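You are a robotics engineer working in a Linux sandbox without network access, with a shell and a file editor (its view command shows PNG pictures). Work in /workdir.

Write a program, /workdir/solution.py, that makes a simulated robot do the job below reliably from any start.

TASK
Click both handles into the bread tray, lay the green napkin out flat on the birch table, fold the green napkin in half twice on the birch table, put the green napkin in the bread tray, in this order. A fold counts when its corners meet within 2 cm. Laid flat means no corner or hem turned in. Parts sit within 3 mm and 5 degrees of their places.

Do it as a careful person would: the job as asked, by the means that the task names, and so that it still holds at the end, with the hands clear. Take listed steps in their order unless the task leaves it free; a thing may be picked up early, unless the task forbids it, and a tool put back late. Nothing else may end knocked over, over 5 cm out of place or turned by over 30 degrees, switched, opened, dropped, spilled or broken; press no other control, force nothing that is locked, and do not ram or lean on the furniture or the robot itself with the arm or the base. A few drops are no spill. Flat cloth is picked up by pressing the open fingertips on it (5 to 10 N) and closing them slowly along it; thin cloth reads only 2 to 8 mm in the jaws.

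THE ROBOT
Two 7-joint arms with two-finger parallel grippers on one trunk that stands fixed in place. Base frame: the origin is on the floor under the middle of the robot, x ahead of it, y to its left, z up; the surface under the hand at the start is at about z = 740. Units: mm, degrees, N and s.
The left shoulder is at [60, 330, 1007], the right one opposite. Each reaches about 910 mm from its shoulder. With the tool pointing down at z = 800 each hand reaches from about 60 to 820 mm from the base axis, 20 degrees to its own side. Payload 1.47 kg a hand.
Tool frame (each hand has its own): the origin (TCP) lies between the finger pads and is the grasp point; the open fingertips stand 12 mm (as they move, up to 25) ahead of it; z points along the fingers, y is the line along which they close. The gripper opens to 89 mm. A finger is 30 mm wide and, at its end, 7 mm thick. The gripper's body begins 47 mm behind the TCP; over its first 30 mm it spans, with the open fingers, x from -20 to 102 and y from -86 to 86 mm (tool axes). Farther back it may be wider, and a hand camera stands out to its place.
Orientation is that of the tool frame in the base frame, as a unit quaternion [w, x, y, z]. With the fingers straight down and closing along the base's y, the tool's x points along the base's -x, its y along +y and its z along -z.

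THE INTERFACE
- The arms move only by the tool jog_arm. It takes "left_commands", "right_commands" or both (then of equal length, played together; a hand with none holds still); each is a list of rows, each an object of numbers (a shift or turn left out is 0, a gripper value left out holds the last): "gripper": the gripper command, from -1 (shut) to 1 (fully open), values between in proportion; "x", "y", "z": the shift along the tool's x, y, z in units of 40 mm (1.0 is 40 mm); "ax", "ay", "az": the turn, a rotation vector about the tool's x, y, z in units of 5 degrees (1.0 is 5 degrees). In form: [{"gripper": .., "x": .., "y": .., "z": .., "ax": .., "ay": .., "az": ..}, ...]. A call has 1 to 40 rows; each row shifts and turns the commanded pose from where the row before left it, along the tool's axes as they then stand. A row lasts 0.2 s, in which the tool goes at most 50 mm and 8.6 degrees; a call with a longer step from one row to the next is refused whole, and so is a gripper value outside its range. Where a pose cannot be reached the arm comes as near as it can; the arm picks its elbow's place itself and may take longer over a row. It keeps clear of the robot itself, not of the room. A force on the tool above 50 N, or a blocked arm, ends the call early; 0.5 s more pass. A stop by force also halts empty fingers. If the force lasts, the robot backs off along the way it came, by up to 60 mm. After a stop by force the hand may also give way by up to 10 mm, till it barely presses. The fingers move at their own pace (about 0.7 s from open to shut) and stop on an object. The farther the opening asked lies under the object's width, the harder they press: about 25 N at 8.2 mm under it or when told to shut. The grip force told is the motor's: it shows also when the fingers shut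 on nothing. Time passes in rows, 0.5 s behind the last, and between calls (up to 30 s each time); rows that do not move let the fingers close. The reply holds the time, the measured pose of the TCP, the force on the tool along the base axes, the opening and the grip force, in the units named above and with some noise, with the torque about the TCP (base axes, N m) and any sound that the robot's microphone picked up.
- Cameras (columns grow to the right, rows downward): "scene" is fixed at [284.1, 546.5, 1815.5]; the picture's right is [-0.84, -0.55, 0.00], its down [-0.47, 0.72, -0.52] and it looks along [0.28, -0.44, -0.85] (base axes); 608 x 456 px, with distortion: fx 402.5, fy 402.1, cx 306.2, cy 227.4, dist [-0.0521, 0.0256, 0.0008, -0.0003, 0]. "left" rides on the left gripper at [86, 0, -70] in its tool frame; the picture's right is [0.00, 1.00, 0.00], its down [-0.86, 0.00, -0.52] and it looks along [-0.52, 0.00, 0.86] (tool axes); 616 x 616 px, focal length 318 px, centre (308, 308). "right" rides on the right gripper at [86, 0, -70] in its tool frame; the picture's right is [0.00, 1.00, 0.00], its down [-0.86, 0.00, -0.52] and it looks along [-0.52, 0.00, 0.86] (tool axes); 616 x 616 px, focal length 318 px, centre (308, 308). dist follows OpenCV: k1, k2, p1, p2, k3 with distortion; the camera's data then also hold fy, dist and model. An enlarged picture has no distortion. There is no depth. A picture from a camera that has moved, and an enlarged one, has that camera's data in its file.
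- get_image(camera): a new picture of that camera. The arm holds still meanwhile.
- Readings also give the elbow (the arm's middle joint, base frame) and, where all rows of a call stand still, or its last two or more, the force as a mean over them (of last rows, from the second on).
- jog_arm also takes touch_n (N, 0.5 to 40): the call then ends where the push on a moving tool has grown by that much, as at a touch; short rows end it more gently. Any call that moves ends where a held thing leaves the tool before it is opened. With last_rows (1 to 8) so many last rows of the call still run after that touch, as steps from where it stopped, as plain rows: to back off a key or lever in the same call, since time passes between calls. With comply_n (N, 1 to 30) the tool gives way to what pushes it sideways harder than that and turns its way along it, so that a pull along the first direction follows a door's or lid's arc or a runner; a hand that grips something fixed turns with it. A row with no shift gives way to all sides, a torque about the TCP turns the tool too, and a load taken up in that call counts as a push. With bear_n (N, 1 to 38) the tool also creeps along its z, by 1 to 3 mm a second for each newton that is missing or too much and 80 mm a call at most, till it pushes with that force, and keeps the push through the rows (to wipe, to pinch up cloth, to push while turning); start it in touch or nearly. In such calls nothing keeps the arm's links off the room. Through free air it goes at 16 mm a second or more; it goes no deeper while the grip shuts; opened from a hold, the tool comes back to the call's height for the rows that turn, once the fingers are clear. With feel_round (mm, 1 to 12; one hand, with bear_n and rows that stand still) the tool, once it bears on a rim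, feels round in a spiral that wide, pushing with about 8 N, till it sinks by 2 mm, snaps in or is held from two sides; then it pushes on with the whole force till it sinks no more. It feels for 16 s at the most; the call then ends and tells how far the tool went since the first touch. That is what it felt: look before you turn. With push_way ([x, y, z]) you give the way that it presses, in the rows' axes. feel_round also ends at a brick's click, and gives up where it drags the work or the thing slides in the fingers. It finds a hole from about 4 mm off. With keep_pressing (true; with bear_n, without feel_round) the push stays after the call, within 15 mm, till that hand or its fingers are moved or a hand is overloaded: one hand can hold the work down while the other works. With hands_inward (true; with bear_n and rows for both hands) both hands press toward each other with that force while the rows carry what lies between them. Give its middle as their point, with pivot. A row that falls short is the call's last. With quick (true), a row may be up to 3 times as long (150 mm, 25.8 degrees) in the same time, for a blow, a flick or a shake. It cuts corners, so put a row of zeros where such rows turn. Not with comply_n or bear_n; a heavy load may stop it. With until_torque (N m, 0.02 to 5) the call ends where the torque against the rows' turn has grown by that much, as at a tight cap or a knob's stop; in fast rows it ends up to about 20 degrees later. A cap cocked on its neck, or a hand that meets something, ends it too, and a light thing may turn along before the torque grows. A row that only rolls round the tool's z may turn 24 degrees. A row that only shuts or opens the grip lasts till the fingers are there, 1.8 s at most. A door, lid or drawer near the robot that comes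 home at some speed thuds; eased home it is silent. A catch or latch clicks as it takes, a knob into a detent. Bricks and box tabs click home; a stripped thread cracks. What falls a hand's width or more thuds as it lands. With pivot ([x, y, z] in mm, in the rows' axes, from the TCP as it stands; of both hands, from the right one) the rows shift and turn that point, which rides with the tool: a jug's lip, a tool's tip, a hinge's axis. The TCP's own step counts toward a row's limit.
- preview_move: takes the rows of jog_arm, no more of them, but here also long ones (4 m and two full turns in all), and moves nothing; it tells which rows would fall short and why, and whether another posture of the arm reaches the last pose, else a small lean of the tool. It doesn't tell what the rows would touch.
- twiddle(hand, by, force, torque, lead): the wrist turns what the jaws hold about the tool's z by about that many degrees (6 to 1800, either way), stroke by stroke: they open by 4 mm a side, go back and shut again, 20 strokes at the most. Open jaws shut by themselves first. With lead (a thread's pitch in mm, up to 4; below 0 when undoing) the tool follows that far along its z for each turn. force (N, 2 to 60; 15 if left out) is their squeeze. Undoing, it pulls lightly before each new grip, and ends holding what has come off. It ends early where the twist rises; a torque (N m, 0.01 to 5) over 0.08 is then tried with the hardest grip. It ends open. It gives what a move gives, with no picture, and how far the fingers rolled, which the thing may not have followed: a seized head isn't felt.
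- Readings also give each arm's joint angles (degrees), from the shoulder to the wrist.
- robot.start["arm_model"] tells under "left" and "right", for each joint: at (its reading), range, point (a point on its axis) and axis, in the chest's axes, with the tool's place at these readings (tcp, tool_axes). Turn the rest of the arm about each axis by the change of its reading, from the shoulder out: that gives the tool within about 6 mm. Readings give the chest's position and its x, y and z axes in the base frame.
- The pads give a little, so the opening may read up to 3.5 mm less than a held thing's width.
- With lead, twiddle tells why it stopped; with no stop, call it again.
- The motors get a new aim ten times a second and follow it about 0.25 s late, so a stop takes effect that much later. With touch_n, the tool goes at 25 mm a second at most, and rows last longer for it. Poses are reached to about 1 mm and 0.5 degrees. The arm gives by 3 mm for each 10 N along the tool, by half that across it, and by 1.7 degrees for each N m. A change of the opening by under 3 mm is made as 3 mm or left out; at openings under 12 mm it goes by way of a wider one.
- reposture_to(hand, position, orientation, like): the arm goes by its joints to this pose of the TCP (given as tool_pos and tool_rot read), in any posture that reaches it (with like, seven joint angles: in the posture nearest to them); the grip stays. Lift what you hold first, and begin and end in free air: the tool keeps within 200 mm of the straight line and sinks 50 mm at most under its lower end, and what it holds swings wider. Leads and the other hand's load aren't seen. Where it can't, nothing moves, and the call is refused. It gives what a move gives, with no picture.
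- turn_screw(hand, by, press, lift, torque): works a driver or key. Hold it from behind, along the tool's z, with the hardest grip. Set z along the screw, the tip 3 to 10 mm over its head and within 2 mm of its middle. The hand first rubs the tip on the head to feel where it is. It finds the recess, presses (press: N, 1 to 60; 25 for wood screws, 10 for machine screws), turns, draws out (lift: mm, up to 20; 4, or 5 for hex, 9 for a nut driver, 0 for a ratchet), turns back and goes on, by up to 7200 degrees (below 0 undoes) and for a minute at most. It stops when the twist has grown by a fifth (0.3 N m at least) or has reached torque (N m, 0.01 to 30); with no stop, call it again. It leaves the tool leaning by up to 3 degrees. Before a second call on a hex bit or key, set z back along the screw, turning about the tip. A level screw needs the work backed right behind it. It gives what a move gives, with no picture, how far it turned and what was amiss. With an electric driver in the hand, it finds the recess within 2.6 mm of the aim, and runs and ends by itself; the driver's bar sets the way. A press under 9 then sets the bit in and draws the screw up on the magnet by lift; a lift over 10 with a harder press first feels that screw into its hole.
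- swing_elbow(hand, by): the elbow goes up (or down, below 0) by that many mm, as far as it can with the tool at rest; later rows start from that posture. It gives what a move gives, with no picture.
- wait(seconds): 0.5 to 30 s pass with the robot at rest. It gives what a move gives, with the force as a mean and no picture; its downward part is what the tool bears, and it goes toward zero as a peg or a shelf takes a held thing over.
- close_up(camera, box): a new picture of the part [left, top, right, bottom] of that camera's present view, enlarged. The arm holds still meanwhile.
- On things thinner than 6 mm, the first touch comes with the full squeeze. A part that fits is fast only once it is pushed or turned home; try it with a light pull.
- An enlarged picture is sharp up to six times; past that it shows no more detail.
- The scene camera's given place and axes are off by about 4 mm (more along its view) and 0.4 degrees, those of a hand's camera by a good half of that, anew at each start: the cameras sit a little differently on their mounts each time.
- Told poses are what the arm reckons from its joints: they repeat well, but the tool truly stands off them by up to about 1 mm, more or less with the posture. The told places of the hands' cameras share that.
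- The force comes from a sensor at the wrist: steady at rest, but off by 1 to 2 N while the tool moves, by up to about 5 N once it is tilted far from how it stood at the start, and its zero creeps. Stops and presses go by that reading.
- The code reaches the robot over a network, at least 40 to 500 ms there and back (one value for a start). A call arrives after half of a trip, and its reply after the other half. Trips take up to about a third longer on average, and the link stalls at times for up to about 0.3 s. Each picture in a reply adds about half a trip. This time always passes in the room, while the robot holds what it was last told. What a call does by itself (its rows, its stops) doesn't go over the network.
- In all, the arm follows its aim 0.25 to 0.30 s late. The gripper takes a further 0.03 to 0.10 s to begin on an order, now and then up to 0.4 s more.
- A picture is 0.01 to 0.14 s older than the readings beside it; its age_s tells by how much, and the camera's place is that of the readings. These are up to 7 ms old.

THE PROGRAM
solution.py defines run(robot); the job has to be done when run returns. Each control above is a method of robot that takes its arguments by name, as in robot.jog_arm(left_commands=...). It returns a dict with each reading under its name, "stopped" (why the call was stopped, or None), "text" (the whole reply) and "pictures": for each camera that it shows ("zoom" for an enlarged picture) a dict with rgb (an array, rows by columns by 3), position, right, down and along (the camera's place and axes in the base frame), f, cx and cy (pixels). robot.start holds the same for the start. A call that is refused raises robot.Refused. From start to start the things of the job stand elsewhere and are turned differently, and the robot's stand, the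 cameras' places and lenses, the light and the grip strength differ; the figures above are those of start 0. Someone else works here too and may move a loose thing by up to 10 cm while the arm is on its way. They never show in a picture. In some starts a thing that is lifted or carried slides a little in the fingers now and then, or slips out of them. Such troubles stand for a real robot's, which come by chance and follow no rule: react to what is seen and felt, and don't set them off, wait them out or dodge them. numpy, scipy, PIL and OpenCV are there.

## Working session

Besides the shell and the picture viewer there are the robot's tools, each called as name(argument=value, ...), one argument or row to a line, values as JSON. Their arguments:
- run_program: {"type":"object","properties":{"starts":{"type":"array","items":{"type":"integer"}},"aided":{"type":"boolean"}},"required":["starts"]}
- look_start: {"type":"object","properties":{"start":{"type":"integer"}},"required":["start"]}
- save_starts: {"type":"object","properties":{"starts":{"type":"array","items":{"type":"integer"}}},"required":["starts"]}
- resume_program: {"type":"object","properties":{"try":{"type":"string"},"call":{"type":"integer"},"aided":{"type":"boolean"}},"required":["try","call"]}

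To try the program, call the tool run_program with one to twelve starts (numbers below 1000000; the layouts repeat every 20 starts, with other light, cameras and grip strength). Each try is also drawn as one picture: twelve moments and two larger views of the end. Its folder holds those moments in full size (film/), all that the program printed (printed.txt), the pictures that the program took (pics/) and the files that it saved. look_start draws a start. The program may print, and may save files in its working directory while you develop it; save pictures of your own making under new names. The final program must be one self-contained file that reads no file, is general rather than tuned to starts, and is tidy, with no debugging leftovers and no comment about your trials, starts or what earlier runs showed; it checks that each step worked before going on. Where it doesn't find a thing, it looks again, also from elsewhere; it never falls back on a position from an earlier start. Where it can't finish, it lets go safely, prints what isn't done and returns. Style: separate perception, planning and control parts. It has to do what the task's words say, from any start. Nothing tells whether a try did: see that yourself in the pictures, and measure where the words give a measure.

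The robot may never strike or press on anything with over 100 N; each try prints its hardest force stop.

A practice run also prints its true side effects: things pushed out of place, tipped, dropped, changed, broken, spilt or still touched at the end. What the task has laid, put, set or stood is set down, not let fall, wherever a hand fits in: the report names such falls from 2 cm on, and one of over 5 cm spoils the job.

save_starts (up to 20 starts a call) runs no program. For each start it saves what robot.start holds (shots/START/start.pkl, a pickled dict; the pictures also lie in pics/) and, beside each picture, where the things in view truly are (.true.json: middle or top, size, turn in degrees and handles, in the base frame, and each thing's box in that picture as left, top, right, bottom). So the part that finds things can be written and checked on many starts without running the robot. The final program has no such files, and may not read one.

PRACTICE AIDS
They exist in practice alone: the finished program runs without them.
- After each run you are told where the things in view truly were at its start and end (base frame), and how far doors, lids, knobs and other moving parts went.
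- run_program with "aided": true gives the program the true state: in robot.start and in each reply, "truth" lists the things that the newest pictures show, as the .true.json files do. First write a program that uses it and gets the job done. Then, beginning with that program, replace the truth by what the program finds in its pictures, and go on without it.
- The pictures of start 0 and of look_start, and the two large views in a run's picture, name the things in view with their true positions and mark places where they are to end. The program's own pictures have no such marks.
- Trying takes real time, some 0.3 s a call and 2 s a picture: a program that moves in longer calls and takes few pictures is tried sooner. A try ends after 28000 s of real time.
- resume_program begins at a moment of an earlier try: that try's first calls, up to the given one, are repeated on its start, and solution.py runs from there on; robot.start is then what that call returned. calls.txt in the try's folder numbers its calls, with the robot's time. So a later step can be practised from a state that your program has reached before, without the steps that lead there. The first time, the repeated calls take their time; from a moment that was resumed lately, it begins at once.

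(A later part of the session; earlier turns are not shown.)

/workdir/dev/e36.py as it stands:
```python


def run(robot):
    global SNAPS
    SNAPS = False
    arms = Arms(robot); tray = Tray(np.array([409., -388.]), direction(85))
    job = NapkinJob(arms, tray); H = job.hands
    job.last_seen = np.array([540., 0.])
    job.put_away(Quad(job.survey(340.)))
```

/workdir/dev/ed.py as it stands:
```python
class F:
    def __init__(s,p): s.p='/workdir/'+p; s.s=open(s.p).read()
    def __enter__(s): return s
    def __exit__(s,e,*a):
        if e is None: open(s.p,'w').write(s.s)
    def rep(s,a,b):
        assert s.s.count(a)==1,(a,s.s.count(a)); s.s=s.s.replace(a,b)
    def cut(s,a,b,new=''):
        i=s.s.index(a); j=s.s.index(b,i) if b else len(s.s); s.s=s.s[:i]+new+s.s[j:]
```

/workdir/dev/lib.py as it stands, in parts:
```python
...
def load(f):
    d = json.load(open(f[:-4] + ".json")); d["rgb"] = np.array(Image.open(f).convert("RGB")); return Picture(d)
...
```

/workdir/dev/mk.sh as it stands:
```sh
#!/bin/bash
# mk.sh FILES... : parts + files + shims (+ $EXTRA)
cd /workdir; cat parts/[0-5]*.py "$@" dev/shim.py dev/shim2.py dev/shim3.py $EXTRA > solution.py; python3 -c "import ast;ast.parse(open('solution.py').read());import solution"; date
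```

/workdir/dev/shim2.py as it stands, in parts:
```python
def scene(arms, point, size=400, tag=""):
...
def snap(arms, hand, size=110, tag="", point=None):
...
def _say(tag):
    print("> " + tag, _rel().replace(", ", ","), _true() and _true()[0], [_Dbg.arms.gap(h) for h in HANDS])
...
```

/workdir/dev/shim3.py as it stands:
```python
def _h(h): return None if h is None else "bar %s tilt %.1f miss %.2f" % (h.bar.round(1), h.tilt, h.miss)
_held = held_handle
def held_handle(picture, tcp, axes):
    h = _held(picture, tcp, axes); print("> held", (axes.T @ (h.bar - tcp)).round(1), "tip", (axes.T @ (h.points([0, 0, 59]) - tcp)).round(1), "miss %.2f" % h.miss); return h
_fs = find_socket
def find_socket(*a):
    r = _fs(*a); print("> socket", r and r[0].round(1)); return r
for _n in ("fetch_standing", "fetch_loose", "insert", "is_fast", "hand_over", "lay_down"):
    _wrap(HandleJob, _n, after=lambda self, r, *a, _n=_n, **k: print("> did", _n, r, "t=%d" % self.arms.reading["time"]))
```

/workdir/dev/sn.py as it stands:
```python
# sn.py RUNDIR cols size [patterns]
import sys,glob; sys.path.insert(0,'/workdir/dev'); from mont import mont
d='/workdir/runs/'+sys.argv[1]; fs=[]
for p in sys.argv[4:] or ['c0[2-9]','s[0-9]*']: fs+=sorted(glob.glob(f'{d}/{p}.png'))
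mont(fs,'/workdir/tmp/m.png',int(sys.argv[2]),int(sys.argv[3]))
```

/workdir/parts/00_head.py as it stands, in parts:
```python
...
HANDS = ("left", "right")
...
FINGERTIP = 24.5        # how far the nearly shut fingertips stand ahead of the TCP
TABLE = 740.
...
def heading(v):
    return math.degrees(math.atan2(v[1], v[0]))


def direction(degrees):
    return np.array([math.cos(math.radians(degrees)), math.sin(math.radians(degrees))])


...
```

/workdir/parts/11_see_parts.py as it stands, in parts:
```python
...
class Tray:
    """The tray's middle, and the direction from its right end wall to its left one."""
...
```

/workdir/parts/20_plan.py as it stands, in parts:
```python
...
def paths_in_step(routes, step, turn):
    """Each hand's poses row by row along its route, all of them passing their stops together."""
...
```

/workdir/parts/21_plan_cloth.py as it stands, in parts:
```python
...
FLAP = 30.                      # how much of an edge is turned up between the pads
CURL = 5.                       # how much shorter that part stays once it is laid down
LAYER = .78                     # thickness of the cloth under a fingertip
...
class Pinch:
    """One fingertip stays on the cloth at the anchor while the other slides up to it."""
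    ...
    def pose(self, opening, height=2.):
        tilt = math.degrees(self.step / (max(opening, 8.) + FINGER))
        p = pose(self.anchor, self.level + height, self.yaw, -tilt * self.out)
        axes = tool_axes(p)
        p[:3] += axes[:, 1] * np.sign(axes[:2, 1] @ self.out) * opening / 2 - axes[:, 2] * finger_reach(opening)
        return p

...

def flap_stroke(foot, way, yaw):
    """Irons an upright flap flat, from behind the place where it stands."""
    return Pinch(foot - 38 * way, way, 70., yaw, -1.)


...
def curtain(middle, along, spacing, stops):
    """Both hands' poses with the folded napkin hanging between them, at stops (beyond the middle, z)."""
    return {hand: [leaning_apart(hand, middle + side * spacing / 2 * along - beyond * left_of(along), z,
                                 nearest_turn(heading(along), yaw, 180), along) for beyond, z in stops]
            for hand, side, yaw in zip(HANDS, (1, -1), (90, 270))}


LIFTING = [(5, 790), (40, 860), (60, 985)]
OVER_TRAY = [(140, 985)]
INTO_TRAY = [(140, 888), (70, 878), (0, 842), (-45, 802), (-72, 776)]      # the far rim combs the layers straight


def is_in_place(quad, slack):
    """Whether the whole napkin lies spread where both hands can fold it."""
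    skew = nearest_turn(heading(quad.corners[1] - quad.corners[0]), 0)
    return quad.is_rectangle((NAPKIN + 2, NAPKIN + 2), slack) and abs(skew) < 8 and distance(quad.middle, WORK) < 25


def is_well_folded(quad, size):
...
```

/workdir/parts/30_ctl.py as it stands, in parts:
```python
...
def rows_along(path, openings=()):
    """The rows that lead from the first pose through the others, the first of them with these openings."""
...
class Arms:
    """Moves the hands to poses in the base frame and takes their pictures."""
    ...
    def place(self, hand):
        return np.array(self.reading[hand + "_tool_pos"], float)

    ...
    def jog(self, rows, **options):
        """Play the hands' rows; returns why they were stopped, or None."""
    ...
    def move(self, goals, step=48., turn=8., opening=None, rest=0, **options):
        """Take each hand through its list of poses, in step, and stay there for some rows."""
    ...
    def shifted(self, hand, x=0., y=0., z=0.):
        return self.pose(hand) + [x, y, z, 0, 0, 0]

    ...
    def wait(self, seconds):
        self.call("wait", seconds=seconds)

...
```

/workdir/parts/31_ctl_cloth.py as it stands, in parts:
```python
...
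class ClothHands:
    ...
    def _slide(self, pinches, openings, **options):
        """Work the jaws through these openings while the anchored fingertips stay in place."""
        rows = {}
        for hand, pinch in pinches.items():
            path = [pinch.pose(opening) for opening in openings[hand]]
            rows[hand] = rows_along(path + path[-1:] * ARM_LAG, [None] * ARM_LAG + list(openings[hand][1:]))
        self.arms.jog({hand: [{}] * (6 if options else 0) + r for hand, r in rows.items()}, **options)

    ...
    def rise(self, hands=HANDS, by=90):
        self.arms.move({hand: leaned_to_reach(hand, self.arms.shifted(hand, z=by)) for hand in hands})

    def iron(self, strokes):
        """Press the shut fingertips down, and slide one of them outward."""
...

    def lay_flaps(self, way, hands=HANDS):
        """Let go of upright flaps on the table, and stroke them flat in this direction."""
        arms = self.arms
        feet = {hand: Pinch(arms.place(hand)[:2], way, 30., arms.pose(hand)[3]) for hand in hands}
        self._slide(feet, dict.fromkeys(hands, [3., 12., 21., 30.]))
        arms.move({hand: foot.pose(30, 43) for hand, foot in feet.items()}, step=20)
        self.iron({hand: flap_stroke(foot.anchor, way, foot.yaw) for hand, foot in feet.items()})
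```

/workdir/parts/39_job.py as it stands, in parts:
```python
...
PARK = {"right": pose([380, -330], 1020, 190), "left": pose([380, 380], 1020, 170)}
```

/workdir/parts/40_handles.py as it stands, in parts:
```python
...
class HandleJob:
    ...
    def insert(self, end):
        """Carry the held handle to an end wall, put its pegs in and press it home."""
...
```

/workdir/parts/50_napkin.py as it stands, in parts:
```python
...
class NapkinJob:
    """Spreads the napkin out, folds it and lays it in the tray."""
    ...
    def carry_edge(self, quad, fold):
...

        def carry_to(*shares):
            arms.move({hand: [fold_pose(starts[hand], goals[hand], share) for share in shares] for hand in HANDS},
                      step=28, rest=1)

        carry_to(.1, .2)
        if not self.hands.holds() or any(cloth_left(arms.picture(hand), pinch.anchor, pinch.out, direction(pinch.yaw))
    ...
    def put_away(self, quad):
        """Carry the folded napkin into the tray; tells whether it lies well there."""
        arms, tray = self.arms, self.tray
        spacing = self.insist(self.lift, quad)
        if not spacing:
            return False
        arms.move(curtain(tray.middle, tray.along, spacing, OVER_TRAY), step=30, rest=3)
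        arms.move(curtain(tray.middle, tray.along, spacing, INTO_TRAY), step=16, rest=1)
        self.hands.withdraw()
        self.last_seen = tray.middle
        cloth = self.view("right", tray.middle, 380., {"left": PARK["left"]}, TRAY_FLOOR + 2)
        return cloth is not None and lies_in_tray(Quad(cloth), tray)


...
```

View /workdir/tmp/m.png

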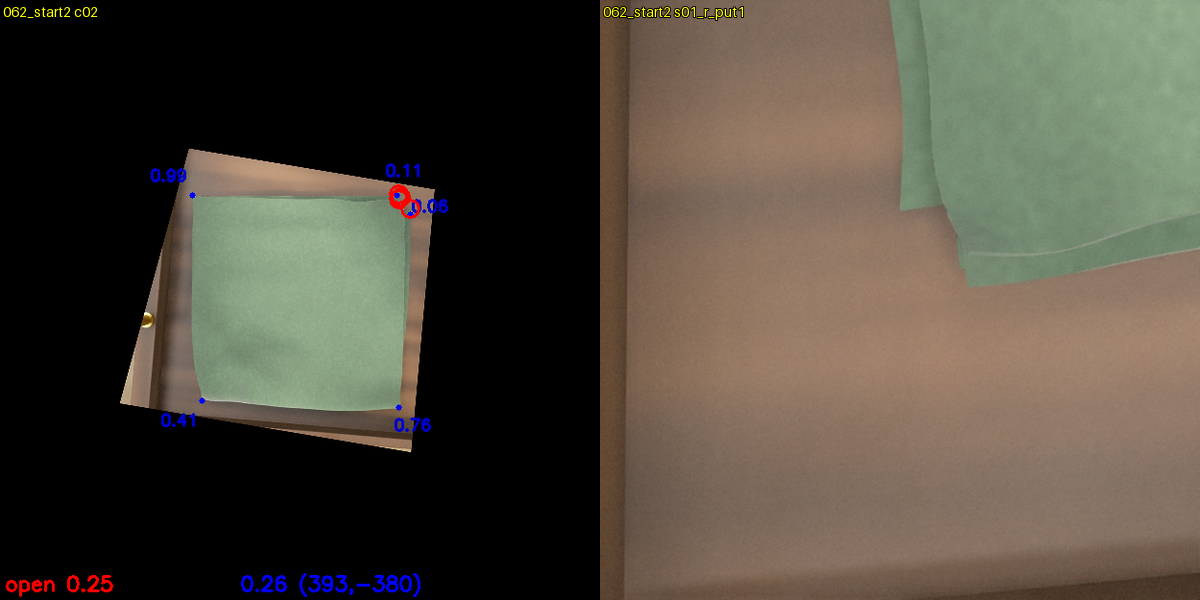

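```bash
cd /workdir && sed -n '140,166p' runs/058_start2/calls.txt | cut -c1-110; grep -n "" runs/058_start2/log.txt | sed -n '/fold1/,/fold2/p' | cut -c1-260 | tail -26; ls runs/058_start2
```

```text
140 313.7 s close_up
141 319.9 s jog_arm
142 320.3 s get_image
143 320.9 s get_image
144 323.0 s jog_arm
145 326.5 s jog_arm
146 327.9 s jog_arm
147 333.8 s jog_arm
148 336.3 s jog_arm
149 336.6 s close_up
150 337.1 s close_up
151 339.2 s jog_arm
152 339.5 s get_image
153 340.1 s get_image
154 343.9 s jog_arm
155 344.2 s get_image
156 344.8 s get_image
157 347.3 s jog_arm
158 348.9 s jog_arm
159 350.2 s jog_arm
160 352.6 s jog_arm
161 354.9 s jog_arm
162 356.1 s jog_arm
163 360.2 s jog_arm
164 361.6 s jog_arm
165 365.8 s jog_arm
166 366.2 s get_image
29:! fold1 True t=311 [[1,4,0]] [[-10,-1,-9]]
30:    #34 t=319.9 jog_arm  | l [282.2, 65.4, 807.4, 270.3, 2.0, -0.1] F[-0.5, -0.1, 0.3] M[0.0, -0.06, -0.01] g40.3/0 | r [283.2, -79.2, 808.4, 90.2, 1.8, -0.2] F[-0.3, 0.2, -0.4] M[-0.03, -0.05, 0.01] g39.6/0
31:> corner [271.7  78.4] -> [273.2  76.9] true [[285, -95, 750], [275, -96, 741], [628, -96, 741], [629, -92, 741]]
32:> corner [273.2 -93.3] -> [275.8 -99.8] true [[285, -95, 750], [275, -96, 741], [628, -96, 741], [629, -92, 741]]
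33:    #37 t=323.0 jog_arm  | l [284.2, 63.5, 768.2, 270.6, 2.0, -0.1] F[-0.5, 0.0, -0.1] M[0.0, -0.08, -0.01] g40.3/0 | r [286.4, -87.1, 767.6, 90.8, 1.9, 0.3] F[-0.2, -0.2, -0.7] M[0.02, -0.03, 0.01] g39.6/0
34:    #38 t=326.5 jog_arm {'bear_n': 11.0} | l [296.9, 61.9, 765.0, 270.1, 5.8, -0.1] F[-4.4, -0.4, 11.1] M[0.0, 0.03, 0.0] g5.9/2 | r [299.9, -84.3, 766.0, 90.7, 5.5, 0.5] F[-1.9, 1.8, 7.6] M[0.11, -0.06, 0.03] g8.5/1
35:    #39 t=327.9 jog_arm  | l [296.8, 62.8, 765.3, 270.1, 5.7, -0.2] F[-0.8, -1.6, 2.7] M[-0.06, -0.07, -0.01] g5.9/1 | r [298.2, -86.5, 766.2, 90.6, 5.3, 0.3] F[-0.2, 1.1, 1.5] M[0.01, -0.08, 0.01] g8.5/1
36:    #40 t=333.8 jog_arm  | l [297.6, 63.2, 765.1, 270.6, 5.9, -0.2] F[-0.6, -1.7, 2.5] M[-0.05, -0.08, -0.02] g3.3/23 | r [298.7, -86.0, 766.1, 90.6, 5.3, 0.4] F[-0.2, 0.7, 3.9] M[0.04, -0.09, 0.01] g1.9/13
37:    #41 t=336.3 jog_arm  | r [299.0, -85.5, 766.6, 90.6, 5.3, 0.4] F[-0.4, 0.3, 0.8] M[0.02, -0.07, 0.02] g2.2/22
38:> pinched True {'l': ([303.0, 64.0], -179, 3.3), 'r': ([306.0, -86.0], -179, 2.2)} jam []
39:    #44 t=339.2 jog_arm  | l [358.1, 64.0, 835.7, 270.2, -0.1, 0.4] F[-0.6, -0.8, -0.1] M[0.02, -0.11, -0.01] g3.3/23 | r [358.7, -85.5, 836.0, 90.6, 0.4, -0.4] F[-0.5, 0.7, -0.5] M[0.01, -0.09, 0.0] g2.2/22
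40:    #47 t=343.9 jog_arm  | l [558.1, 67.5, 816.1, 270.2, -0.2, -0.2] F[-0.5, -0.6, 0.0] M[0.04, -0.1, 0.01] g3.3/23 | r [558.2, -81.5, 816.0, 89.8, -0.2, 0.2] F[-0.2, 0.2, -0.6] M[0.01, -0.04, 0.02] g2.2/21
41:> corner [625.8  84.3] -> [624.8  81.3] true [[558, -82, 805], [558, -86, 790], [625, -95, 741], [626, -90, 741]]
42:> corner [625.2 -92.9] -> [624.2 -96.9] true [[558, -82, 806], [558, -86, 790], [625, -95, 741], [626, -90, 741]]
43:    #50 t=347.3 jog_arm  | l [598.9, 63.9, 772.2, 269.7, 0.1, -0.2] F[-0.7, -0.3, 0.1] M[0.02, -0.09, 0.0] g3.3/23 | r [599.4, -83.7, 770.9, 89.8, -0.2, 0.2] F[-0.6, 0.1, -0.1] M[0.01, -0.08, 0.02] g2.2/21
44:    #51 t=348.9 jog_arm  | l [613.4, 64.1, 771.2, 269.7, 0.1, -0.2] F[-0.6, 0.0, -0.1] M[-0.01, -0.09, -0.01] g29.6/0 | r [612.6, -83.8, 771.4, 89.8, -0.2, 0.2] F[-0.4, -0.2, -0.5] M[0.03, -0.06, 0.02] g30.0/0
45:    #52 t=350.2 jog_arm  | l [612.9, 63.8, 807.6, 269.7, 0.1, 0.2] F[-0.3, 0.0, 0.0] M[0.01, -0.05, -0.01] g29.6/0 | r [614.5, -83.6, 807.3, 89.8, -0.2, -0.2] F[-0.2, -0.5, -0.7] M[0.07, -0.03, 0.01] g30.0/0
46:    #53 t=352.6 jog_arm  | l [561.8, 62.7, 772.0, 270.0, 3.5, -0.1] F[-0.5, -0.2, -0.1] M[0.02, -0.08, 0.0] g3.7/0 | r [562.2, -82.7, 771.3, 89.8, 4.0, -0.1] F[-0.6, 0.1, -0.4] M[-0.02, -0.09, 0.01] g3.7/0
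47:    #54 t=354.9 jog_arm {'bear_n': 5} | l [562.6, 63.0, 766.4, 270.0, 3.6, -0.2] F[-0.8, 0.0, 3.0] M[-0.01, 0.0, 0.0] g3.7/0 | r [562.8, -82.6, 768.1, 89.7, 4.1, -0.0] F[-0.9, -0.5, 3.6] M[0.01, -0.02, 0.02] g3.7/0
48:    #55 t=356.1 jog_arm  | l [565.2, 62.8, 766.7, 270.0, 3.7, -0.3] F[-1.7, 0.0, 4.5] M[-0.02, 0.01, 0.0] g9.2/0 | r [565.1, -82.5, 768.8, 89.8, 3.9, 0.3] F[-1.8, -0.5, 4.7] M[0.02, 0.01, 0.01] g9.6/0
49:    #56 t=360.2 jog_arm {'bear_n': 6} | l [596.7, 62.7, 759.9, 269.8, 0.3, -0.2] F[-2.1, -0.2, 6.0] M[0.0, 0.19, -0.01] g70.7/2 | r [597.2, -82.5, 761.7, 89.7, 0.6, -0.0] F[-2.0, 0.0, 6.2] M[-0.01, 0.24, 0.03] g70.7/3
50:    #57 t=361.6 jog_arm  | l [596.5, 63.5, 847.2, 269.8, 0.7, -0.1] F[-0.2, -0.3, 0.0] M[0.04, -0.04, 0.0] g69.6/0 | r [595.4, -83.6, 848.5, 89.5, 1.1, -0.1] F[-0.1, -0.3, -0.3] M[0.04, -0.01, 0.0] g69.6/0
51:    #58 t=365.8 jog_arm  | l [484.2, 28.9, 991.1, 144.8, 12.1, -8.5] F[-0.3, 0.4, -0.3] M[-0.08, -0.05, -0.01] g88.8/0 | r [381.1, -331.4, 1019.3, 189.9, 0.2, 0.4] F[0.2, 0.1, -0.2] M[-0.01, 0.02, 0.02] g69.6/0
52:c03 left area 0.26 true [[638, -86, 741], [626, -92, 757], [629, -94, 741], [632, -90, 741]] 0.26
53:q  t=365 [[450, -96], [631, -95], [629, 82], [456, 84]] sides [182. 177. 173. 180.] gaps [3. 5. 1. 5.] waves [1. 3. 1. 2.] cr [19. 55. 18. 21.] bulge 21
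54:! fold2 True t=365 21 [[-12,-6,16],[-9,-8,0],[-6,-4,0]]
c01.pkl
c01.png
c02.pkl
c02.png
c03.pkl
c03.png
c04.pkl
c04.png
calls.txt
film
film.png
log.txt
pics
printed.txt
s01_l_pinch.png
s02_r_pinch.png
s03_l_f1_0.png
s04_l_f1_1.png
s05_l_pinch.png
s06_r_pinch.png
s07_l_f2_1.png
s08_l_pinch.png
s09_r_pinch.png
s10_l_hang.png
s11_r_hang.png
s12_r_put1.png
solution.py
```

```bash
cd /workdir && cat > dev/e38.py <<'EOF'


H_, PUSH_ = 22., 14.


def run(robot):
    arms = Arms(robot); tray = Tray(np.array([409., -388.]), direction(85))
    job = NapkinJob(arms, tray); hands = job.hands
    way = direction(0)
    goals = {"left": pose([598.9 - (H_ - 7), 63.9], TABLE + FINGERTIP + H_, 270), "right": pose([599.4 - (H_ - 7), -83.7], TABLE + FINGERTIP + H_, 90)}
    arms.move(goals, step=12, rest=1)
    snap(arms, "right", 110, "down"); _say("down")
    feet = {hand: Pinch(arms.place(hand)[:2], way, 30., arms.pose(hand)[3]) for hand in HANDS}
    rows = {hand: rows_along([arms.pose(hand)] + [foot.pose(o, H_) + [PUSH_ * k / 3, 0, 0, 0, 0, 0] for k, o in ((1, 15.), (2, 30.), (3, 45.))], [15., 30., 45.]) for hand, foot in feet.items()}
    arms.jog(rows)
    snap(arms, "right", 110, "open"); _say("open")
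    arms.move({hand: arms.shifted(hand, z=50 - H_) for hand in HANDS}, step=20)
    snap(arms, "right", 110, "up", np.array([610., -85., 750.])); _say("up")
    hands.iron({hand: Pinch(foot.anchor - 25 * way, way, 75., foot.yaw, -1.) for hand, foot in feet.items()})
    snap(arms, "right", 110, "ironed", np.array([610., -85., 750.])); _say("ironed")
EOF
bash dev/mk.sh dev/e38.py
```

```text
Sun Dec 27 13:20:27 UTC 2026
```

resume_program(
  try="058_start2",
  call=156,
  aided=true,
)

```text
start 2: the program ran to its end; ended at 367 s after 12 calls; force stops 0; side effects: none; picture: runs/063_start2/film.png
truly, at the start (base frame, mm): bread tray middle [408.0, -388.0, 756.0], turned -95.0 degrees; brass handle middle [631.0, -459.0, 779.0], turned -175.0 degrees; brass handle middle [620.0, -339.0, 779.0], turned -175.0 degrees; green napkin middle [501.0, 321.0, 761.0], its own corners [[408.0, 286.0, 741.0], [465.0, 387.0, 741.0], [472.0, 339.0, 752.0], [552.0, 218.0, 741.0]], 21% lying open; birch table top [646.0, -330.0, 740.0], turned -90.0 degrees; bread tray top [408.0, -388.0, 748.0], turned -95.0 degrees
truly, at the end (base frame, mm): bread tray middle [409.0, -388.0, 756.0], turned -95.0 degrees; brass handle middle [398.0, -516.0, 785.0], turned -95.0 degrees; brass handle middle [419.0, -260.0, 785.0], turned -94.0 degrees; green napkin middle [544.0, -8.0, 743.0], its own corners [[630.0, -91.0, 742.0], [619.0, -95.0, 754.0], [627.0, -96.0, 741.0], [629.0, -92.0, 741.0]], 26% lying open; birch table top [646.0, -330.0, 740.0], turned -90.0 degrees; bread tray top [409.0, -388.0, 748.0], turned -95.0 degrees; handle block middle [625.0, -399.0, 753.0], turned -85.0 degrees
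real 132 s;
```

```bash
cd /workdir; grep -v "^    #" runs/063_start2/log.txt | cut -c1-160 | tail -34; python3 dev/sn.py 063_start2 4 420
```

```text
> down 55 [[-1,-4,-15],[40,-10,-35],[42,-5,-35]] [585, -85, 776] [3.3, 2.2]
> open 28 [[-23,3,11],[-2,-7,-2],[1,-2,-2]] [627, -88, 743] [45.1, 45.1]
> up 28 [[-23,3,11],[-2,-7,-2],[1,-2,-2]] [627, -88, 743] [45.1, 45.1]
> ironed 17 [[-11,-4,12],[-3,-5,-1],[-1,-1,-1]] [630, -91, 742] [75.5, 74.7]
```

View /workdir/tmp/m.png

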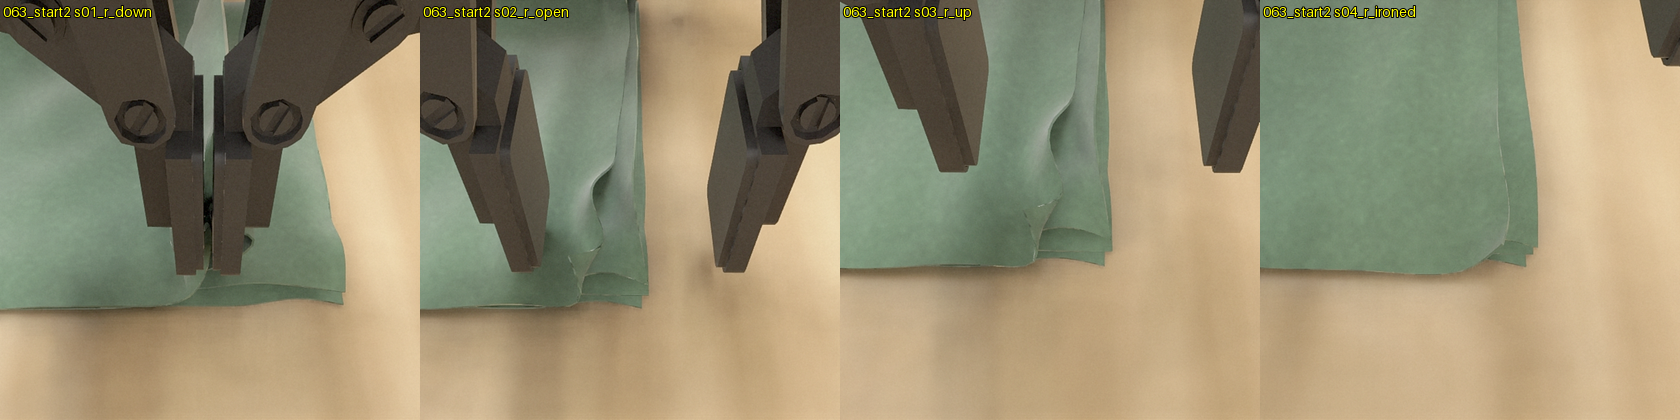

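```bash
cd /workdir && python3 - <<'EOF'
s=open('dev/e38.py').read()
a=s.index('    snap(arms, "right", 110, "down")'); 
s=s[:a]+'''    feet = {hand: Pinch(arms.place(hand)[:2], way, 30., arms.pose(hand)[3]) for hand in HANDS}
    rows = {hand: rows_along([arms.pose(hand)] + [foot.pose(o, H_) + [PUSH_ * k / 3, 0, 0, 0, 0, 0] for k, o in ((1, 15.), (2, 30.), (3, 45.))], [15., 30., 45.]) for hand, foot in feet.items()}
    arms.jog(rows)
    arms.move({"left": PARK["left"]})
    foot = feet["right"]
    for hold, force in ((4, 6), (16, 12)):
        stroke = Pinch(foot.anchor - 25 * way, way, 62., foot.yaw, -1.)
        arms.move({"right": [stroke.pose(3, height) for height in (40, 24, 7)]}, step=14, opening=3)
        arms.jog({"right": [{}] * 7}, bear_n=5)
        hands._slide({"right": stroke}, {"right": [3., 9.]})
        hands._slide({"right": stroke}, {"right": np.linspace(9, stroke.width, 10)}, bear_n=force, keep_pressing=True)
        arms.wait(hold)
        snap(arms, "right", 110, "held", np.array([610., -85., 750.])); _say("held")
        hands.rise(["right"], 50)
        snap(arms, "right", 110, "ironed", np.array([610., -85., 750.])); _say("ironed")
'''
open('dev/e39.py','w').write(s)
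EOF
bash dev/mk.sh dev/e39.py
```

```text
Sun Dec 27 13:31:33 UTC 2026
```

resume_program(
  try="058_start2",
  call=156,
  aided=true,
)

```text
start 2: the program ran to its end; ended at 401 s after 20 calls; force stops 0; side effects: none; picture: runs/064_start2/film.png
truly, at the start (base frame, mm): bread tray middle [408.0, -388.0, 756.0], turned -95.0 degrees; brass handle middle [631.0, -459.0, 779.0], turned -175.0 degrees; brass handle middle [620.0, -339.0, 779.0], turned -175.0 degrees; green napkin middle [501.0, 321.0, 761.0], its own corners [[408.0, 286.0, 741.0], [465.0, 387.0, 741.0], [472.0, 339.0, 752.0], [552.0, 218.0, 741.0]], 21% lying open; birch table top [646.0, -330.0, 740.0], turned -90.0 degrees; bread tray top [408.0, -388.0, 748.0], turned -95.0 degrees
truly, at the end (base frame, mm): bread tray middle [409.0, -388.0, 756.0], turned -95.0 degrees; brass handle middle [398.0, -516.0, 785.0], turned -95.0 degrees; brass handle middle [419.0, -260.0, 785.0], turned -94.0 degrees; green napkin middle [550.0, -8.0, 744.0], its own corners [[644.0, -83.0, 742.0], [630.0, -91.0, 753.0], [640.0, -88.0, 741.0], [642.0, -84.0, 741.0]], 26% lying open; birch table top [646.0, -330.0, 740.0], turned -90.0 degrees; bread tray top [409.0, -388.0, 748.0], turned -95.0 degrees; handle block middle [625.0, -399.0, 753.0], turned -85.0 degrees
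real 324 s;
```

```bash
cd /workdir; grep -v "^    #" runs/064_start2/log.txt | cut -c1-160 | tail -34; python3 dev/sn.py 064_start2 4 420
```

```text
> held 10 [[-7,-7,1],[-4,-6,-1],[-2,-2,0]] [632, -87, 741] [45.1, 62.9]
> ironed 16 [[-11,-6,10],[-4,-5,-2],[-1,-1,-2]] [632, -88, 743] [45.1, 62.2]
> held 12 [[-7,-10,1],[-4,-5,-1],[-2,-2,0]] [642, -83, 741] [45.1, 65.1]
> ironed 20 [[-14,-8,11],[-4,-5,-1],[-2,-1,-1]] [644, -83, 742] [45.1, 61.4]
```

View /workdir/tmp/m.png

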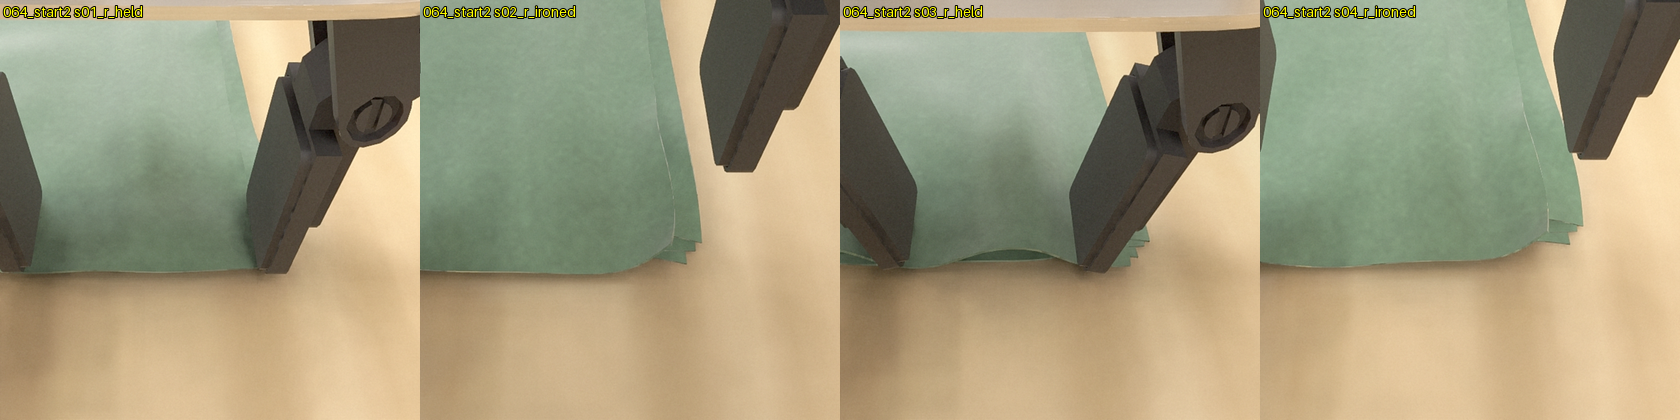

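```bash
cd /workdir && python3 - <<'EOF'
import json,glob,re
for s in range(20):
    f=glob.glob('shots/%d/pics/*scene.true.json'%s) or glob.glob('shots/%d/*scene*.true.json'%s)
    d=json.load(open(f[0])); d=d if isinstance(d,list) else d.get('things',d)
    t=[x for x in d if x['name']=='bread tray'][0]
    print(s,[round(v) for v in t['middle'][:2]],round(t['turn']) if 'turn' in t else [k for k in t], end='; ')
EOF
cat > dev/e40.py <<'EOF'


def run(robot):
    arms = Arms(robot)
    start = curtain(np.array([480., -5.]), direction(90), 125., [(60, 985)])
    arms.move({"left": [pose([480, 200], 1000, 90), start["left"][0]], "right": [pose([480, -200], 1000, 270), start["right"][0]]})
    for xy in ((356, -317), (356, -484), (424, -484), (380, -400)):
        for turn in (80, 100):
            for stops in ([(-140, 985), (-140, 888), (-70, 878), (0, 842), (45, 802), (72, 776)],):
                route = curtain(np.array(xy, float), direction(turn), 125., stops)
                paths = paths_in_step({h: [arms.pose(h), *route[h]] for h in HANDS}, 90, 20)
                r = robot.preview_move(**{h + "_commands": rows_along(p) for h, p in paths.items()})
                print(">", xy, turn, len(paths["left"]), r["text"].replace("\n", " | ")[:420])
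EOF
bash dev/mk.sh dev/e40.py
```

```text
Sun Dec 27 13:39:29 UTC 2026Traceback (most recent call last):
  File "<stdin>", line 6, in <module>
KeyError: 'middle'
```

resume_program(
  try="058_start2",
  call=165,
  aided=true,
)

```text
start 2: the program ran to its end; ended at 374 s after 9 calls; force stops 0; side effects: none; picture: runs/065_start2/film.png
truly, at the start (base frame, mm): bread tray middle [408.0, -388.0, 756.0], turned -95.0 degrees; brass handle middle [631.0, -459.0, 779.0], turned -175.0 degrees; brass handle middle [620.0, -339.0, 779.0], turned -175.0 degrees; green napkin middle [501.0, 321.0, 761.0], its own corners [[408.0, 286.0, 741.0], [465.0, 387.0, 741.0], [472.0, 339.0, 752.0], [552.0, 218.0, 741.0]], 21% lying open; birch table top [646.0, -330.0, 740.0], turned -90.0 degrees; bread tray top [408.0, -388.0, 748.0], turned -95.0 degrees
truly, at the end (base frame, mm): bread tray middle [409.0, -388.0, 756.0], turned -95.0 degrees; brass handle middle [398.0, -516.0, 785.0], turned -95.0 degrees; brass handle middle [419.0, -260.0, 785.0], turned -94.0 degrees; green napkin middle [547.0, -8.0, 743.0], its own corners [[638.0, -86.0, 741.0], [626.0, -92.0, 757.0], [629.0, -94.0, 741.0], [632.0, -90.0, 741.0]], 26% lying open; birch table top [646.0, -330.0, 740.0], turned -90.0 degrees; bread tray top [409.0, -388.0, 748.0], turned -95.0 degrees; handle block middle [625.0, -399.0, 753.0], turned -85.0 degrees
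real 36 s;
```

```bash
cd /workdir; cat runs/065_start2/log.txt | cut -c1-460 | tail -12
```

```text
    #1 t=370.7 jog_arm  | l [539.6, 72.3, 1006.8, 90.4, 0.1, -33.9] F[-0.8, 0.5, -0.6] M[-0.12, -0.1, 0.06] g88.8/0 | r [539.4, -80.8, 1003.9, 270.1, -0.2, 33.9] F[-0.3, -0.3, -0.3] M[0.08, -0.01, 0.0] g69.6/0
> (356, -317) 80 12 every row is in reach
> (356, -317) 100 13 left hand would fall short: row 6 (row 6: the arm would meet the other arm; short by 31.0 mm and 1.0 degrees; another posture of the arm reaches the last pose)
> (356, -484) 80 14 every row is in reach
> (356, -484) 100 14 left hand would fall short: row 7 (row 7: the arm would meet the other arm; short by 20.0 mm and 0.0 degrees; another posture of the arm reaches the last pose)
> (424, -484) 80 13 every row is in reach
> (424, -484) 100 14 every row is in reach
> (380, -400) 80 13 every row is in reach
> (380, -400) 100 13 left hand would fall short: row 7, 8, 9 (row 7: the arm would meet the other arm; short by 30.0 mm and 0.0 degrees; another posture of the arm reaches the last pose)
```

```bash
cd /workdir && python3 - <<'EOF'
import json,glob,re
for s in range(20):
    f=glob.glob('shots/%d/pics/*scene.true.json'%s)
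    d=json.load(open(f[0])); d=d if isinstance(d,list) else d.get('things',d)
    t=[x for x in d if x['name']=='bread tray'][0]
    print(s,[[round(u) for u in v] if isinstance(v,list) and len(v)==3 else v for k,v in t.items() if k.startswith(('mid','turn','cen','pos'))], end='; ')
EOF
cat > dev/e41.py <<'EOF'


OVER_TRAY = [(-140, 985)]
INTO_TRAY = [(-140, 888), (-70, 878), (0, 842), (45, 802), (72, 776)]
EOF
bash dev/mk.sh dev/e36.py dev/e41.py
```

```text
0 [[411, -391, 756]]; 1 [[364, -325, 756]]; 2 [[408, -388, 756]]; 3 [[419, -475, 756]]; 4 [[387, -450, 756]]; 5 [[371, -448, 756]]; 6 [[365, -438, 756]]; 7 [[359, -350, 756]]; 8 [[389, -426, 756]]; 9 [[356, -317, 756]]; 10 [[424, -365, 756]]; 11 [[415, -474, 756]]; 12 [[379, -484, 756]]; 13 [[417, -434, 756]]; 14 [[388, -451, 756]]; 15 [[423, -367, 756]]; 16 [[377, -364, 756]]; 17 [[361, -442, 756]]; 18 [[364, -324, 756]]; 19 [[417, -389, 756]]; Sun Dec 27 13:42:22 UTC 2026
```

resume_program(
  try="058_start2",
  call=165,
  aided=true,
)

```text
start 2: the program ran to its end; ended at 429 s after 25 calls; force stops 0; side effects: none; picture: runs/066_start2/film.png
truly, at the start (base frame, mm): bread tray middle [408.0, -388.0, 756.0], turned -95.0 degrees; brass handle middle [631.0, -459.0, 779.0], turned -175.0 degrees; brass handle middle [620.0, -339.0, 779.0], turned -175.0 degrees; green napkin middle [501.0, 321.0, 761.0], its own corners [[408.0, 286.0, 741.0], [465.0, 387.0, 741.0], [472.0, 339.0, 752.0], [552.0, 218.0, 741.0]], 21% lying open; birch table top [646.0, -330.0, 740.0], turned -90.0 degrees; bread tray top [408.0, -388.0, 748.0], turned -95.0 degrees
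truly, at the end (base frame, mm): bread tray middle [409.0, -388.0, 756.0], turned -95.0 degrees; brass handle middle [398.0, -516.0, 785.0], turned -95.0 degrees; brass handle middle [419.0, -260.0, 785.0], turned -94.0 degrees; green napkin middle [424.0, -382.0, 752.0], its own corners [[323.0, -445.0, 753.0], [331.0, -448.0, 748.0], [323.0, -456.0, 755.0], [322.0, -451.0, 755.0]], 26% lying open; birch table top [646.0, -330.0, 740.0], turned -90.0 degrees; bread tray top [409.0, -388.0, 748.0], turned -95.0 degrees; handle block middle [625.0, -399.0, 753.0], turned -85.0 degrees
real 731 s; ! put True t=426 13 [[8,-3,-5],[0,-11,2],[-1,-6,2]]
```

```bash
cd /workdir; grep -v "^    #" runs/066_start2/log.txt | cut -c1-160 | tail -14; python3 dev/sn.py 066_start2 2 600
```

```text
q  t=366 [[450, -96], [631, -95], [629, 82], [456, 84]] sides [182. 178. 173. 179.] gaps [3. 5. 1. 5.] waves [1. 3. 1. 2.] cr [18. 57. 19. 22.] bulge 21
> put_away
> before 21 [[-12,-6,16],[-9,-8,0],[-6,-4,0]] [638, -86, 741] [88.8, 69.6]
> corner [456.   83.6] -> [465.3  90.5] true [[638, -86, 741], [626, -92, 757], [629, -94, 741], [632, -90, 741]]
> pinched True {'l': ([481.0, 58.0], 134, 3.0)} jam []
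> end left 17 [[-10,-2,14],[-8,-7,-1],[-6,-4,-1]] [636, -83, 742] [3.0, 69.6]
> corner [449.7 -95.7] -> [466.3 -93.2] true [[636, -83, 741], [627, -85, 756], [628, -90, 741], [630, -87, 741]]
> pinched True {'r': ([476.0, -71.0], -136, 4.1)} jam []
> end right 16 [[-9,-2,13],[-7,-5,-1],[-4,-2,-1]] [630, -88, 742] [3.0, 4.1]
> lifted 25 [[15,2,8],[-5,-13,7],[-9,-4,2]] [543, -68, 819] [3.0, 3.7]
> laid 13 [[8,-3,-4],[0,-11,2],[0,-6,2]] [323, -445, 752] [3.0, 3.7]
c02 right area 0.27 true [[323, -445, 753], [331, -448, 748], [323, -456, 755], [322, -451, 755]] 0.26
q  t=426 [[317, -458], [508, -488], [532, -309], [357, -276]] sides [193. 180. 178. 187.] gaps [5. 5. 0. 5.] waves [ 5. 11. 13.  2.] cr [ 22.  52. 108.  88.] bu
! put True t=426 13 [[8,-3,-5],[0,-11,2],[-1,-6,2]]
```

View /workdir/tmp/m.png

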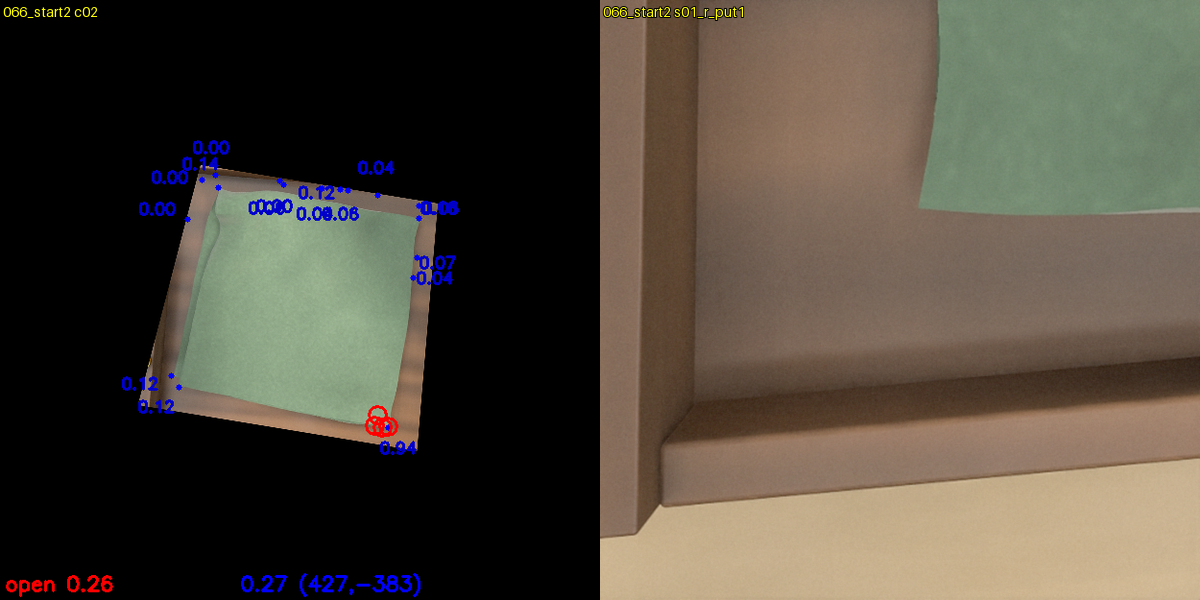

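```bash
cd /workdir && python3 - <<'EOF'
import sys; sys.path.insert(0,'dev')
from ed import F
with F('parts/21_plan_cloth.py') as f:
    f.cut('LIFTING = ','def is_in_place','''LIFTING = [(5, 790), (40, 860), (60, 985)]
OVER_TRAY = [(-140, 985)]
INTO_TRAY = [(-140, 902), (-70, 880), (0, 842), (45, 802), (68, 776)]      # the near rim combs the layers straight


def tray_line(tray):
    """The line of the hands over the tray: along it, unless that would bring the left arm behind the right one."""
    return direction(min(heading(tray.along), 84.))


''')
    f.rep('CURL = 5.  ','CURL = 7.5 ')
    f.rep('''def flap_stroke(foot, way, yaw):
    """Irons an upright flap flat, from behind the place where it stands."""
    return Pinch(foot - 38 * way, way, 70., yaw, -1.)''','''def flap_stroke(foot, way, yaw, raised):
    """Irons a flap flat, from behind the place where it was let go this much over the table."""
    return Pinch(foot - (38 - raised) * way, way, 70. + .7 * raised, yaw, -1.)''')
with F('parts/31_ctl_cloth.py') as f:
    f.cut('    def lay_flaps','\0' if False else '        self.iron({hand: flap_stroke','''    def lay_flaps(self, way, hands=HANDS, raised=0.):
        """Let go of upright flaps, tip them over if they are raised, and stroke them flat in this direction."""
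        arms = self.arms
        feet = {hand: Pinch(arms.place(hand)[:2], way, 32. + raised, arms.pose(hand)[3]) for hand in hands}
        self._slide(feet, {hand: np.linspace(3, foot.width, 4) for hand, foot in feet.items()})
        arms.move({hand: [arms.shifted(hand, *raised * way), arms.shifted(hand, *raised * way, 36 - raised / 2)]
                   for hand in hands}, step=20)
''')
    f.rep('flap_stroke(foot.anchor, way, foot.yaw)','flap_stroke(foot.anchor, way, foot.yaw, raised)')
with F('parts/50_napkin.py') as f:
    f.rep('''        arms.move(goals, step=12, rest=1)
        self.hands.lay_flaps(way)
''','''        carry_to(.955, step=12)
        self.hands.lay_flaps(way, raised=14.)
''')
    f.rep('def carry_to(*shares):','def carry_to(*shares, step=28):')
    f.rep('''                      step=28, rest=1)

        carry_to''','''                      step=step, rest=1)

        carry_to''')
    f.rep('curtain(tray.middle, tray.along, spacing, OVER_TRAY)','curtain(tray.middle, tray_line(tray), spacing, OVER_TRAY)')
    f.rep('curtain(tray.middle, tray.along, spacing, INTO_TRAY)','curtain(tray.middle, tray_line(tray), spacing, INTO_TRAY)')
EOF
cat parts/10_see.py | sed -n '1,151p'; grep -n "class Tray" -A22 parts/11_see_parts.py
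```

```text
# -------------------------------------------------------------- perception

class Picture:
    """A hand camera's picture with its geometry and colour measures."""

    def __init__(self, data):
        self.rgb = np.asarray(data["rgb"])
        self.position = np.array(data["position"], float)
        self.axes = np.array([data["right"], data["down"], data["along"]], float)
        self.focal = data["f"]
        self.centre = np.array([data["cx"], data["cy"]]) - .5
        soft = cv2.GaussianBlur(self.rgb.astype(np.float32), (0, 0), 1.) + 4.
        self.brightness = soft.mean(2)
        self.green = np.log(soft[..., 1] / soft[..., 0])
        self.yellow = np.log(soft[..., 1] / soft[..., 2])
        self.wood = (self.yellow > .22) & (self.green < -.07) & (self.green > -.4)
        lit = self.wood & (self.brightness > 90)
        self.wood_green = float(np.median(self.green[lit])) if lit.sum() > 2000 else -.21

    def pixels(self, points):
        local = (np.asarray(points, float) - self.position) @ self.axes.T
        return self.centre + self.focal * local[..., :2] / np.maximum(local[..., 2:], 1e-3)

    def rays(self, pixels):
        flat = (np.asarray(pixels, float) - self.centre) / self.focal
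        return np.concatenate([flat, np.ones_like(flat[..., :1])], -1) @ self.axes

    def on_level(self, pixels, z):
        rays = self.rays(pixels)
        scale = (z - self.position[2]) / np.minimum(rays[..., 2:], -1e-3)
        return self.position[:2] + scale * rays[..., :2]

    def sample(self, image, xy, z):
        """The image's values at the places xy on the level z (0 outside it)."""
        xy = np.asarray(xy, float)
        uv = self.pixels(np.concatenate([xy, np.full_like(xy[..., :1], z)], -1))
        return ndimage.map_coordinates(image.astype(np.float32), [uv[..., 1], uv[..., 0]], order=1)


def cloth_mask(picture):
    """Pixels of the largest green patch, or None."""
    excess = picture.green - picture.wood_green
    sure = (excess > .29) & (picture.yellow > .1) & (picture.brightness > 25)
    sure = ndimage.binary_opening(sure, iterations=2)
    if sure.sum() < 150:
        return None
    likely = (excess > .14) & (excess + picture.yellow > .31) & (picture.brightness > 18)
    likely &= ndimage.distance_transform_edt(~sure) < picture.focal / 18
    likely = ndimage.binary_opening(ndimage.binary_closing(np.pad(likely, 3, "edge"), iterations=2))[3:-3, 3:-3]
    labels, count = ndimage.label(likely)
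    if not count:
        return None
    sizes = ndimage.sum(sure, labels, range(1, count + 1))
    return ndimage.binary_fill_holes(labels == 1 + np.argmax(sizes))


@dataclass
class Corner:
    """A point of the cloth's outline that juts out."""
    index: int              # place along the outline
    tip: np.ndarray
    ahead: np.ndarray       # directions of the two edges that leave the tip
    back: np.ndarray
    run_ahead: float        # how far these edges stay straight
    run_back: float
    angle: float
    blunt: float            # how far the outline stays short of the tip
    crease: float           # strength of the folds seen near the tip
    clean: float            # 0 to 1: how like a bare, single corner it looks

    @property
    def inward(self):
        return unit(self.ahead + self.back)


class Cloth:
    """The napkin's outline on the table, one point a millimetre, anticlockwise."""

    def __init__(self, picture, mask, level=TABLE + 1):
        self.picture, self.mask, self.level = picture, mask, level
        contours, _ = cv2.findContours(mask.astype(np.uint8), cv2.RETR_EXTERNAL, cv2.CHAIN_APPROX_NONE)
        pixels = max(contours, key=len)[:, 0].astype(float)
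        points = picture.on_level(ndimage.gaussian_filter1d(pixels, 1.2, axis=0, mode="wrap"), level)
        if cv2.contourArea(points.astype(np.float32), oriented=True) < 0:
            points = points[::-1]
        closed = np.vstack([points, points[:1]])
        run = np.r_[0, np.cumsum(np.linalg.norm(np.diff(closed, axis=0), axis=1))]
        steps = np.arange(0, run[-1], 1.)
        self.outline = np.column_stack([np.interp(steps, run, closed[:, k]) for k in (0, 1)])
        moments = cv2.moments(self.outline.astype(np.float32))
        self.area = moments["m00"]
        self.middle = np.array([moments["m10"], moments["m01"]]) / max(self.area, 1.)
        self.creases = self._crease_image()
        self.corners = self._find_corners()

    def span(self, first, last):
        step = 1 if last >= first else -1
        return self.outline[np.arange(first, last + step, step) % len(self.outline)]

    def depth(self, xy):
        """How far the place lies inside the outline (below 0: outside)."""
        return cv2.pointPolygonTest(self.outline.astype(np.float32), (float(xy[0]), float(xy[1])), True)

    def tip_width(self, corner, inward):
        """How wide the outermost 2 mm of the outline are at a corner."""
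        depths = (self.outline - corner) @ inward
        return float(np.ptp(self.outline[depths < depths.min() + 2] @ left_of(inward)))

    def crease_near(self, tip, ahead, back, reach):
        """The strength of the folds seen within reach of a corner."""
        a, b = np.meshgrid(np.arange(reach), np.arange(reach))
        patch = (tip + a[..., None] * ahead + b[..., None] * back)[np.hypot(a, b) < reach]
        return float(np.percentile(self.picture.sample(self.creases, patch, self.level), 98))

    def _crease_image(self):
        """Change of log brightness per mm inside the cloth."""
        pixel = distance(self.picture.position, np.r_[self.middle, self.level]) / self.picture.focal
        inner = ndimage.binary_erosion(self.mask, iterations=int(3 + 3.5 / pixel))
        slope = ndimage.gaussian_gradient_magnitude(np.log(self.picture.brightness), .8 / pixel)
        return slope / pixel * inner

    def _straight_run(self, index, step):
        for length in range(30, int(NAPKIN) + 20, 10):
            if fit_line(self.span(index + 4 * step, index + length * step))[2] > 2.5 + length / 80:
                return length - 10.
        return NAPKIN

    def _find_corners(self):
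        ahead = np.roll(self.outline, -14, 0) - self.outline
        back = np.roll(self.outline, 14, 0) - self.outline
        inner = np.degrees(np.arctan2(ahead[:, 0] * back[:, 1] - ahead[:, 1] * back[:, 0],
                                      (ahead * back).sum(1))) % 360
        inner = ndimage.gaussian_filter1d(inner, 1., mode="wrap")
        peaks = (inner == ndimage.minimum_filter1d(inner, 25, mode="wrap")) & (inner < 150)
        return [self._describe(int(i)) for i in np.flatnonzero(peaks)]

    def _describe(self, index):
        p, ahead, miss_ahead = fit_line(self.span(index + 4, index + 26))
        q, back, miss_back = fit_line(self.span(index - 4, index - 26))
        tip = crossing(p, ahead, q, back)
        blunt = float(np.linalg.norm(self.span(index - 8, index + 8) - tip, axis=1).min())
        if blunt > 4:
            tip = self.outline[index]
        angle = angle_between(ahead, back)
        crease = self.crease_near(tip, ahead, back, 45.)
        flaws = np.array([(angle - 90) / 16, max(blunt - 1.3, 0) / 1.5,
                          max(max(miss_ahead, miss_back) - .8, 0) / 1.5, min(max(crease - .02, 0) / .04, 1.4)])
        return Corner(index, tip, ahead, back, self._straight_run(index, 1), self._straight_run(index, -1),
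                      angle, blunt, crease, float(1 / (1 + flaws @ flaws)))


150:class Tray:
151-    """The tray's middle, and the direction from its right end wall to its left one."""
152-    middle: np.ndarray
153-    along: np.ndarray
154-
155-    def socket(self, end):
156-        """The middle between the two holes of the right (-1) or left (1) end wall."""
157-        return self.middle + end * SOCKET_OFFSET * self.along
158-
159-    def local(self, xy):
160-        """A place as seen from the middle: toward the left end wall, and toward the near wall."""
161-        return (np.asarray(xy)[..., :2] - self.middle) @ np.c_[self.along, left_of(self.along)]
162-
163-    def depth(self, xy):
164-        """How far a place lies inside the tray's outline (below 0: outside)."""
165-        return (np.array(TRAY_SIZE) / 2 - np.abs(self.local(xy))).min(-1)
166-
167-
168-def find_tray(picture, near, reach=220.):
169-    """The dark rectangle of the tray's size within reach of a place, or None."""
170-    light = np.log(picture.brightness)
171-    half = np.array(TRAY_SIZE) / 2
172-
```

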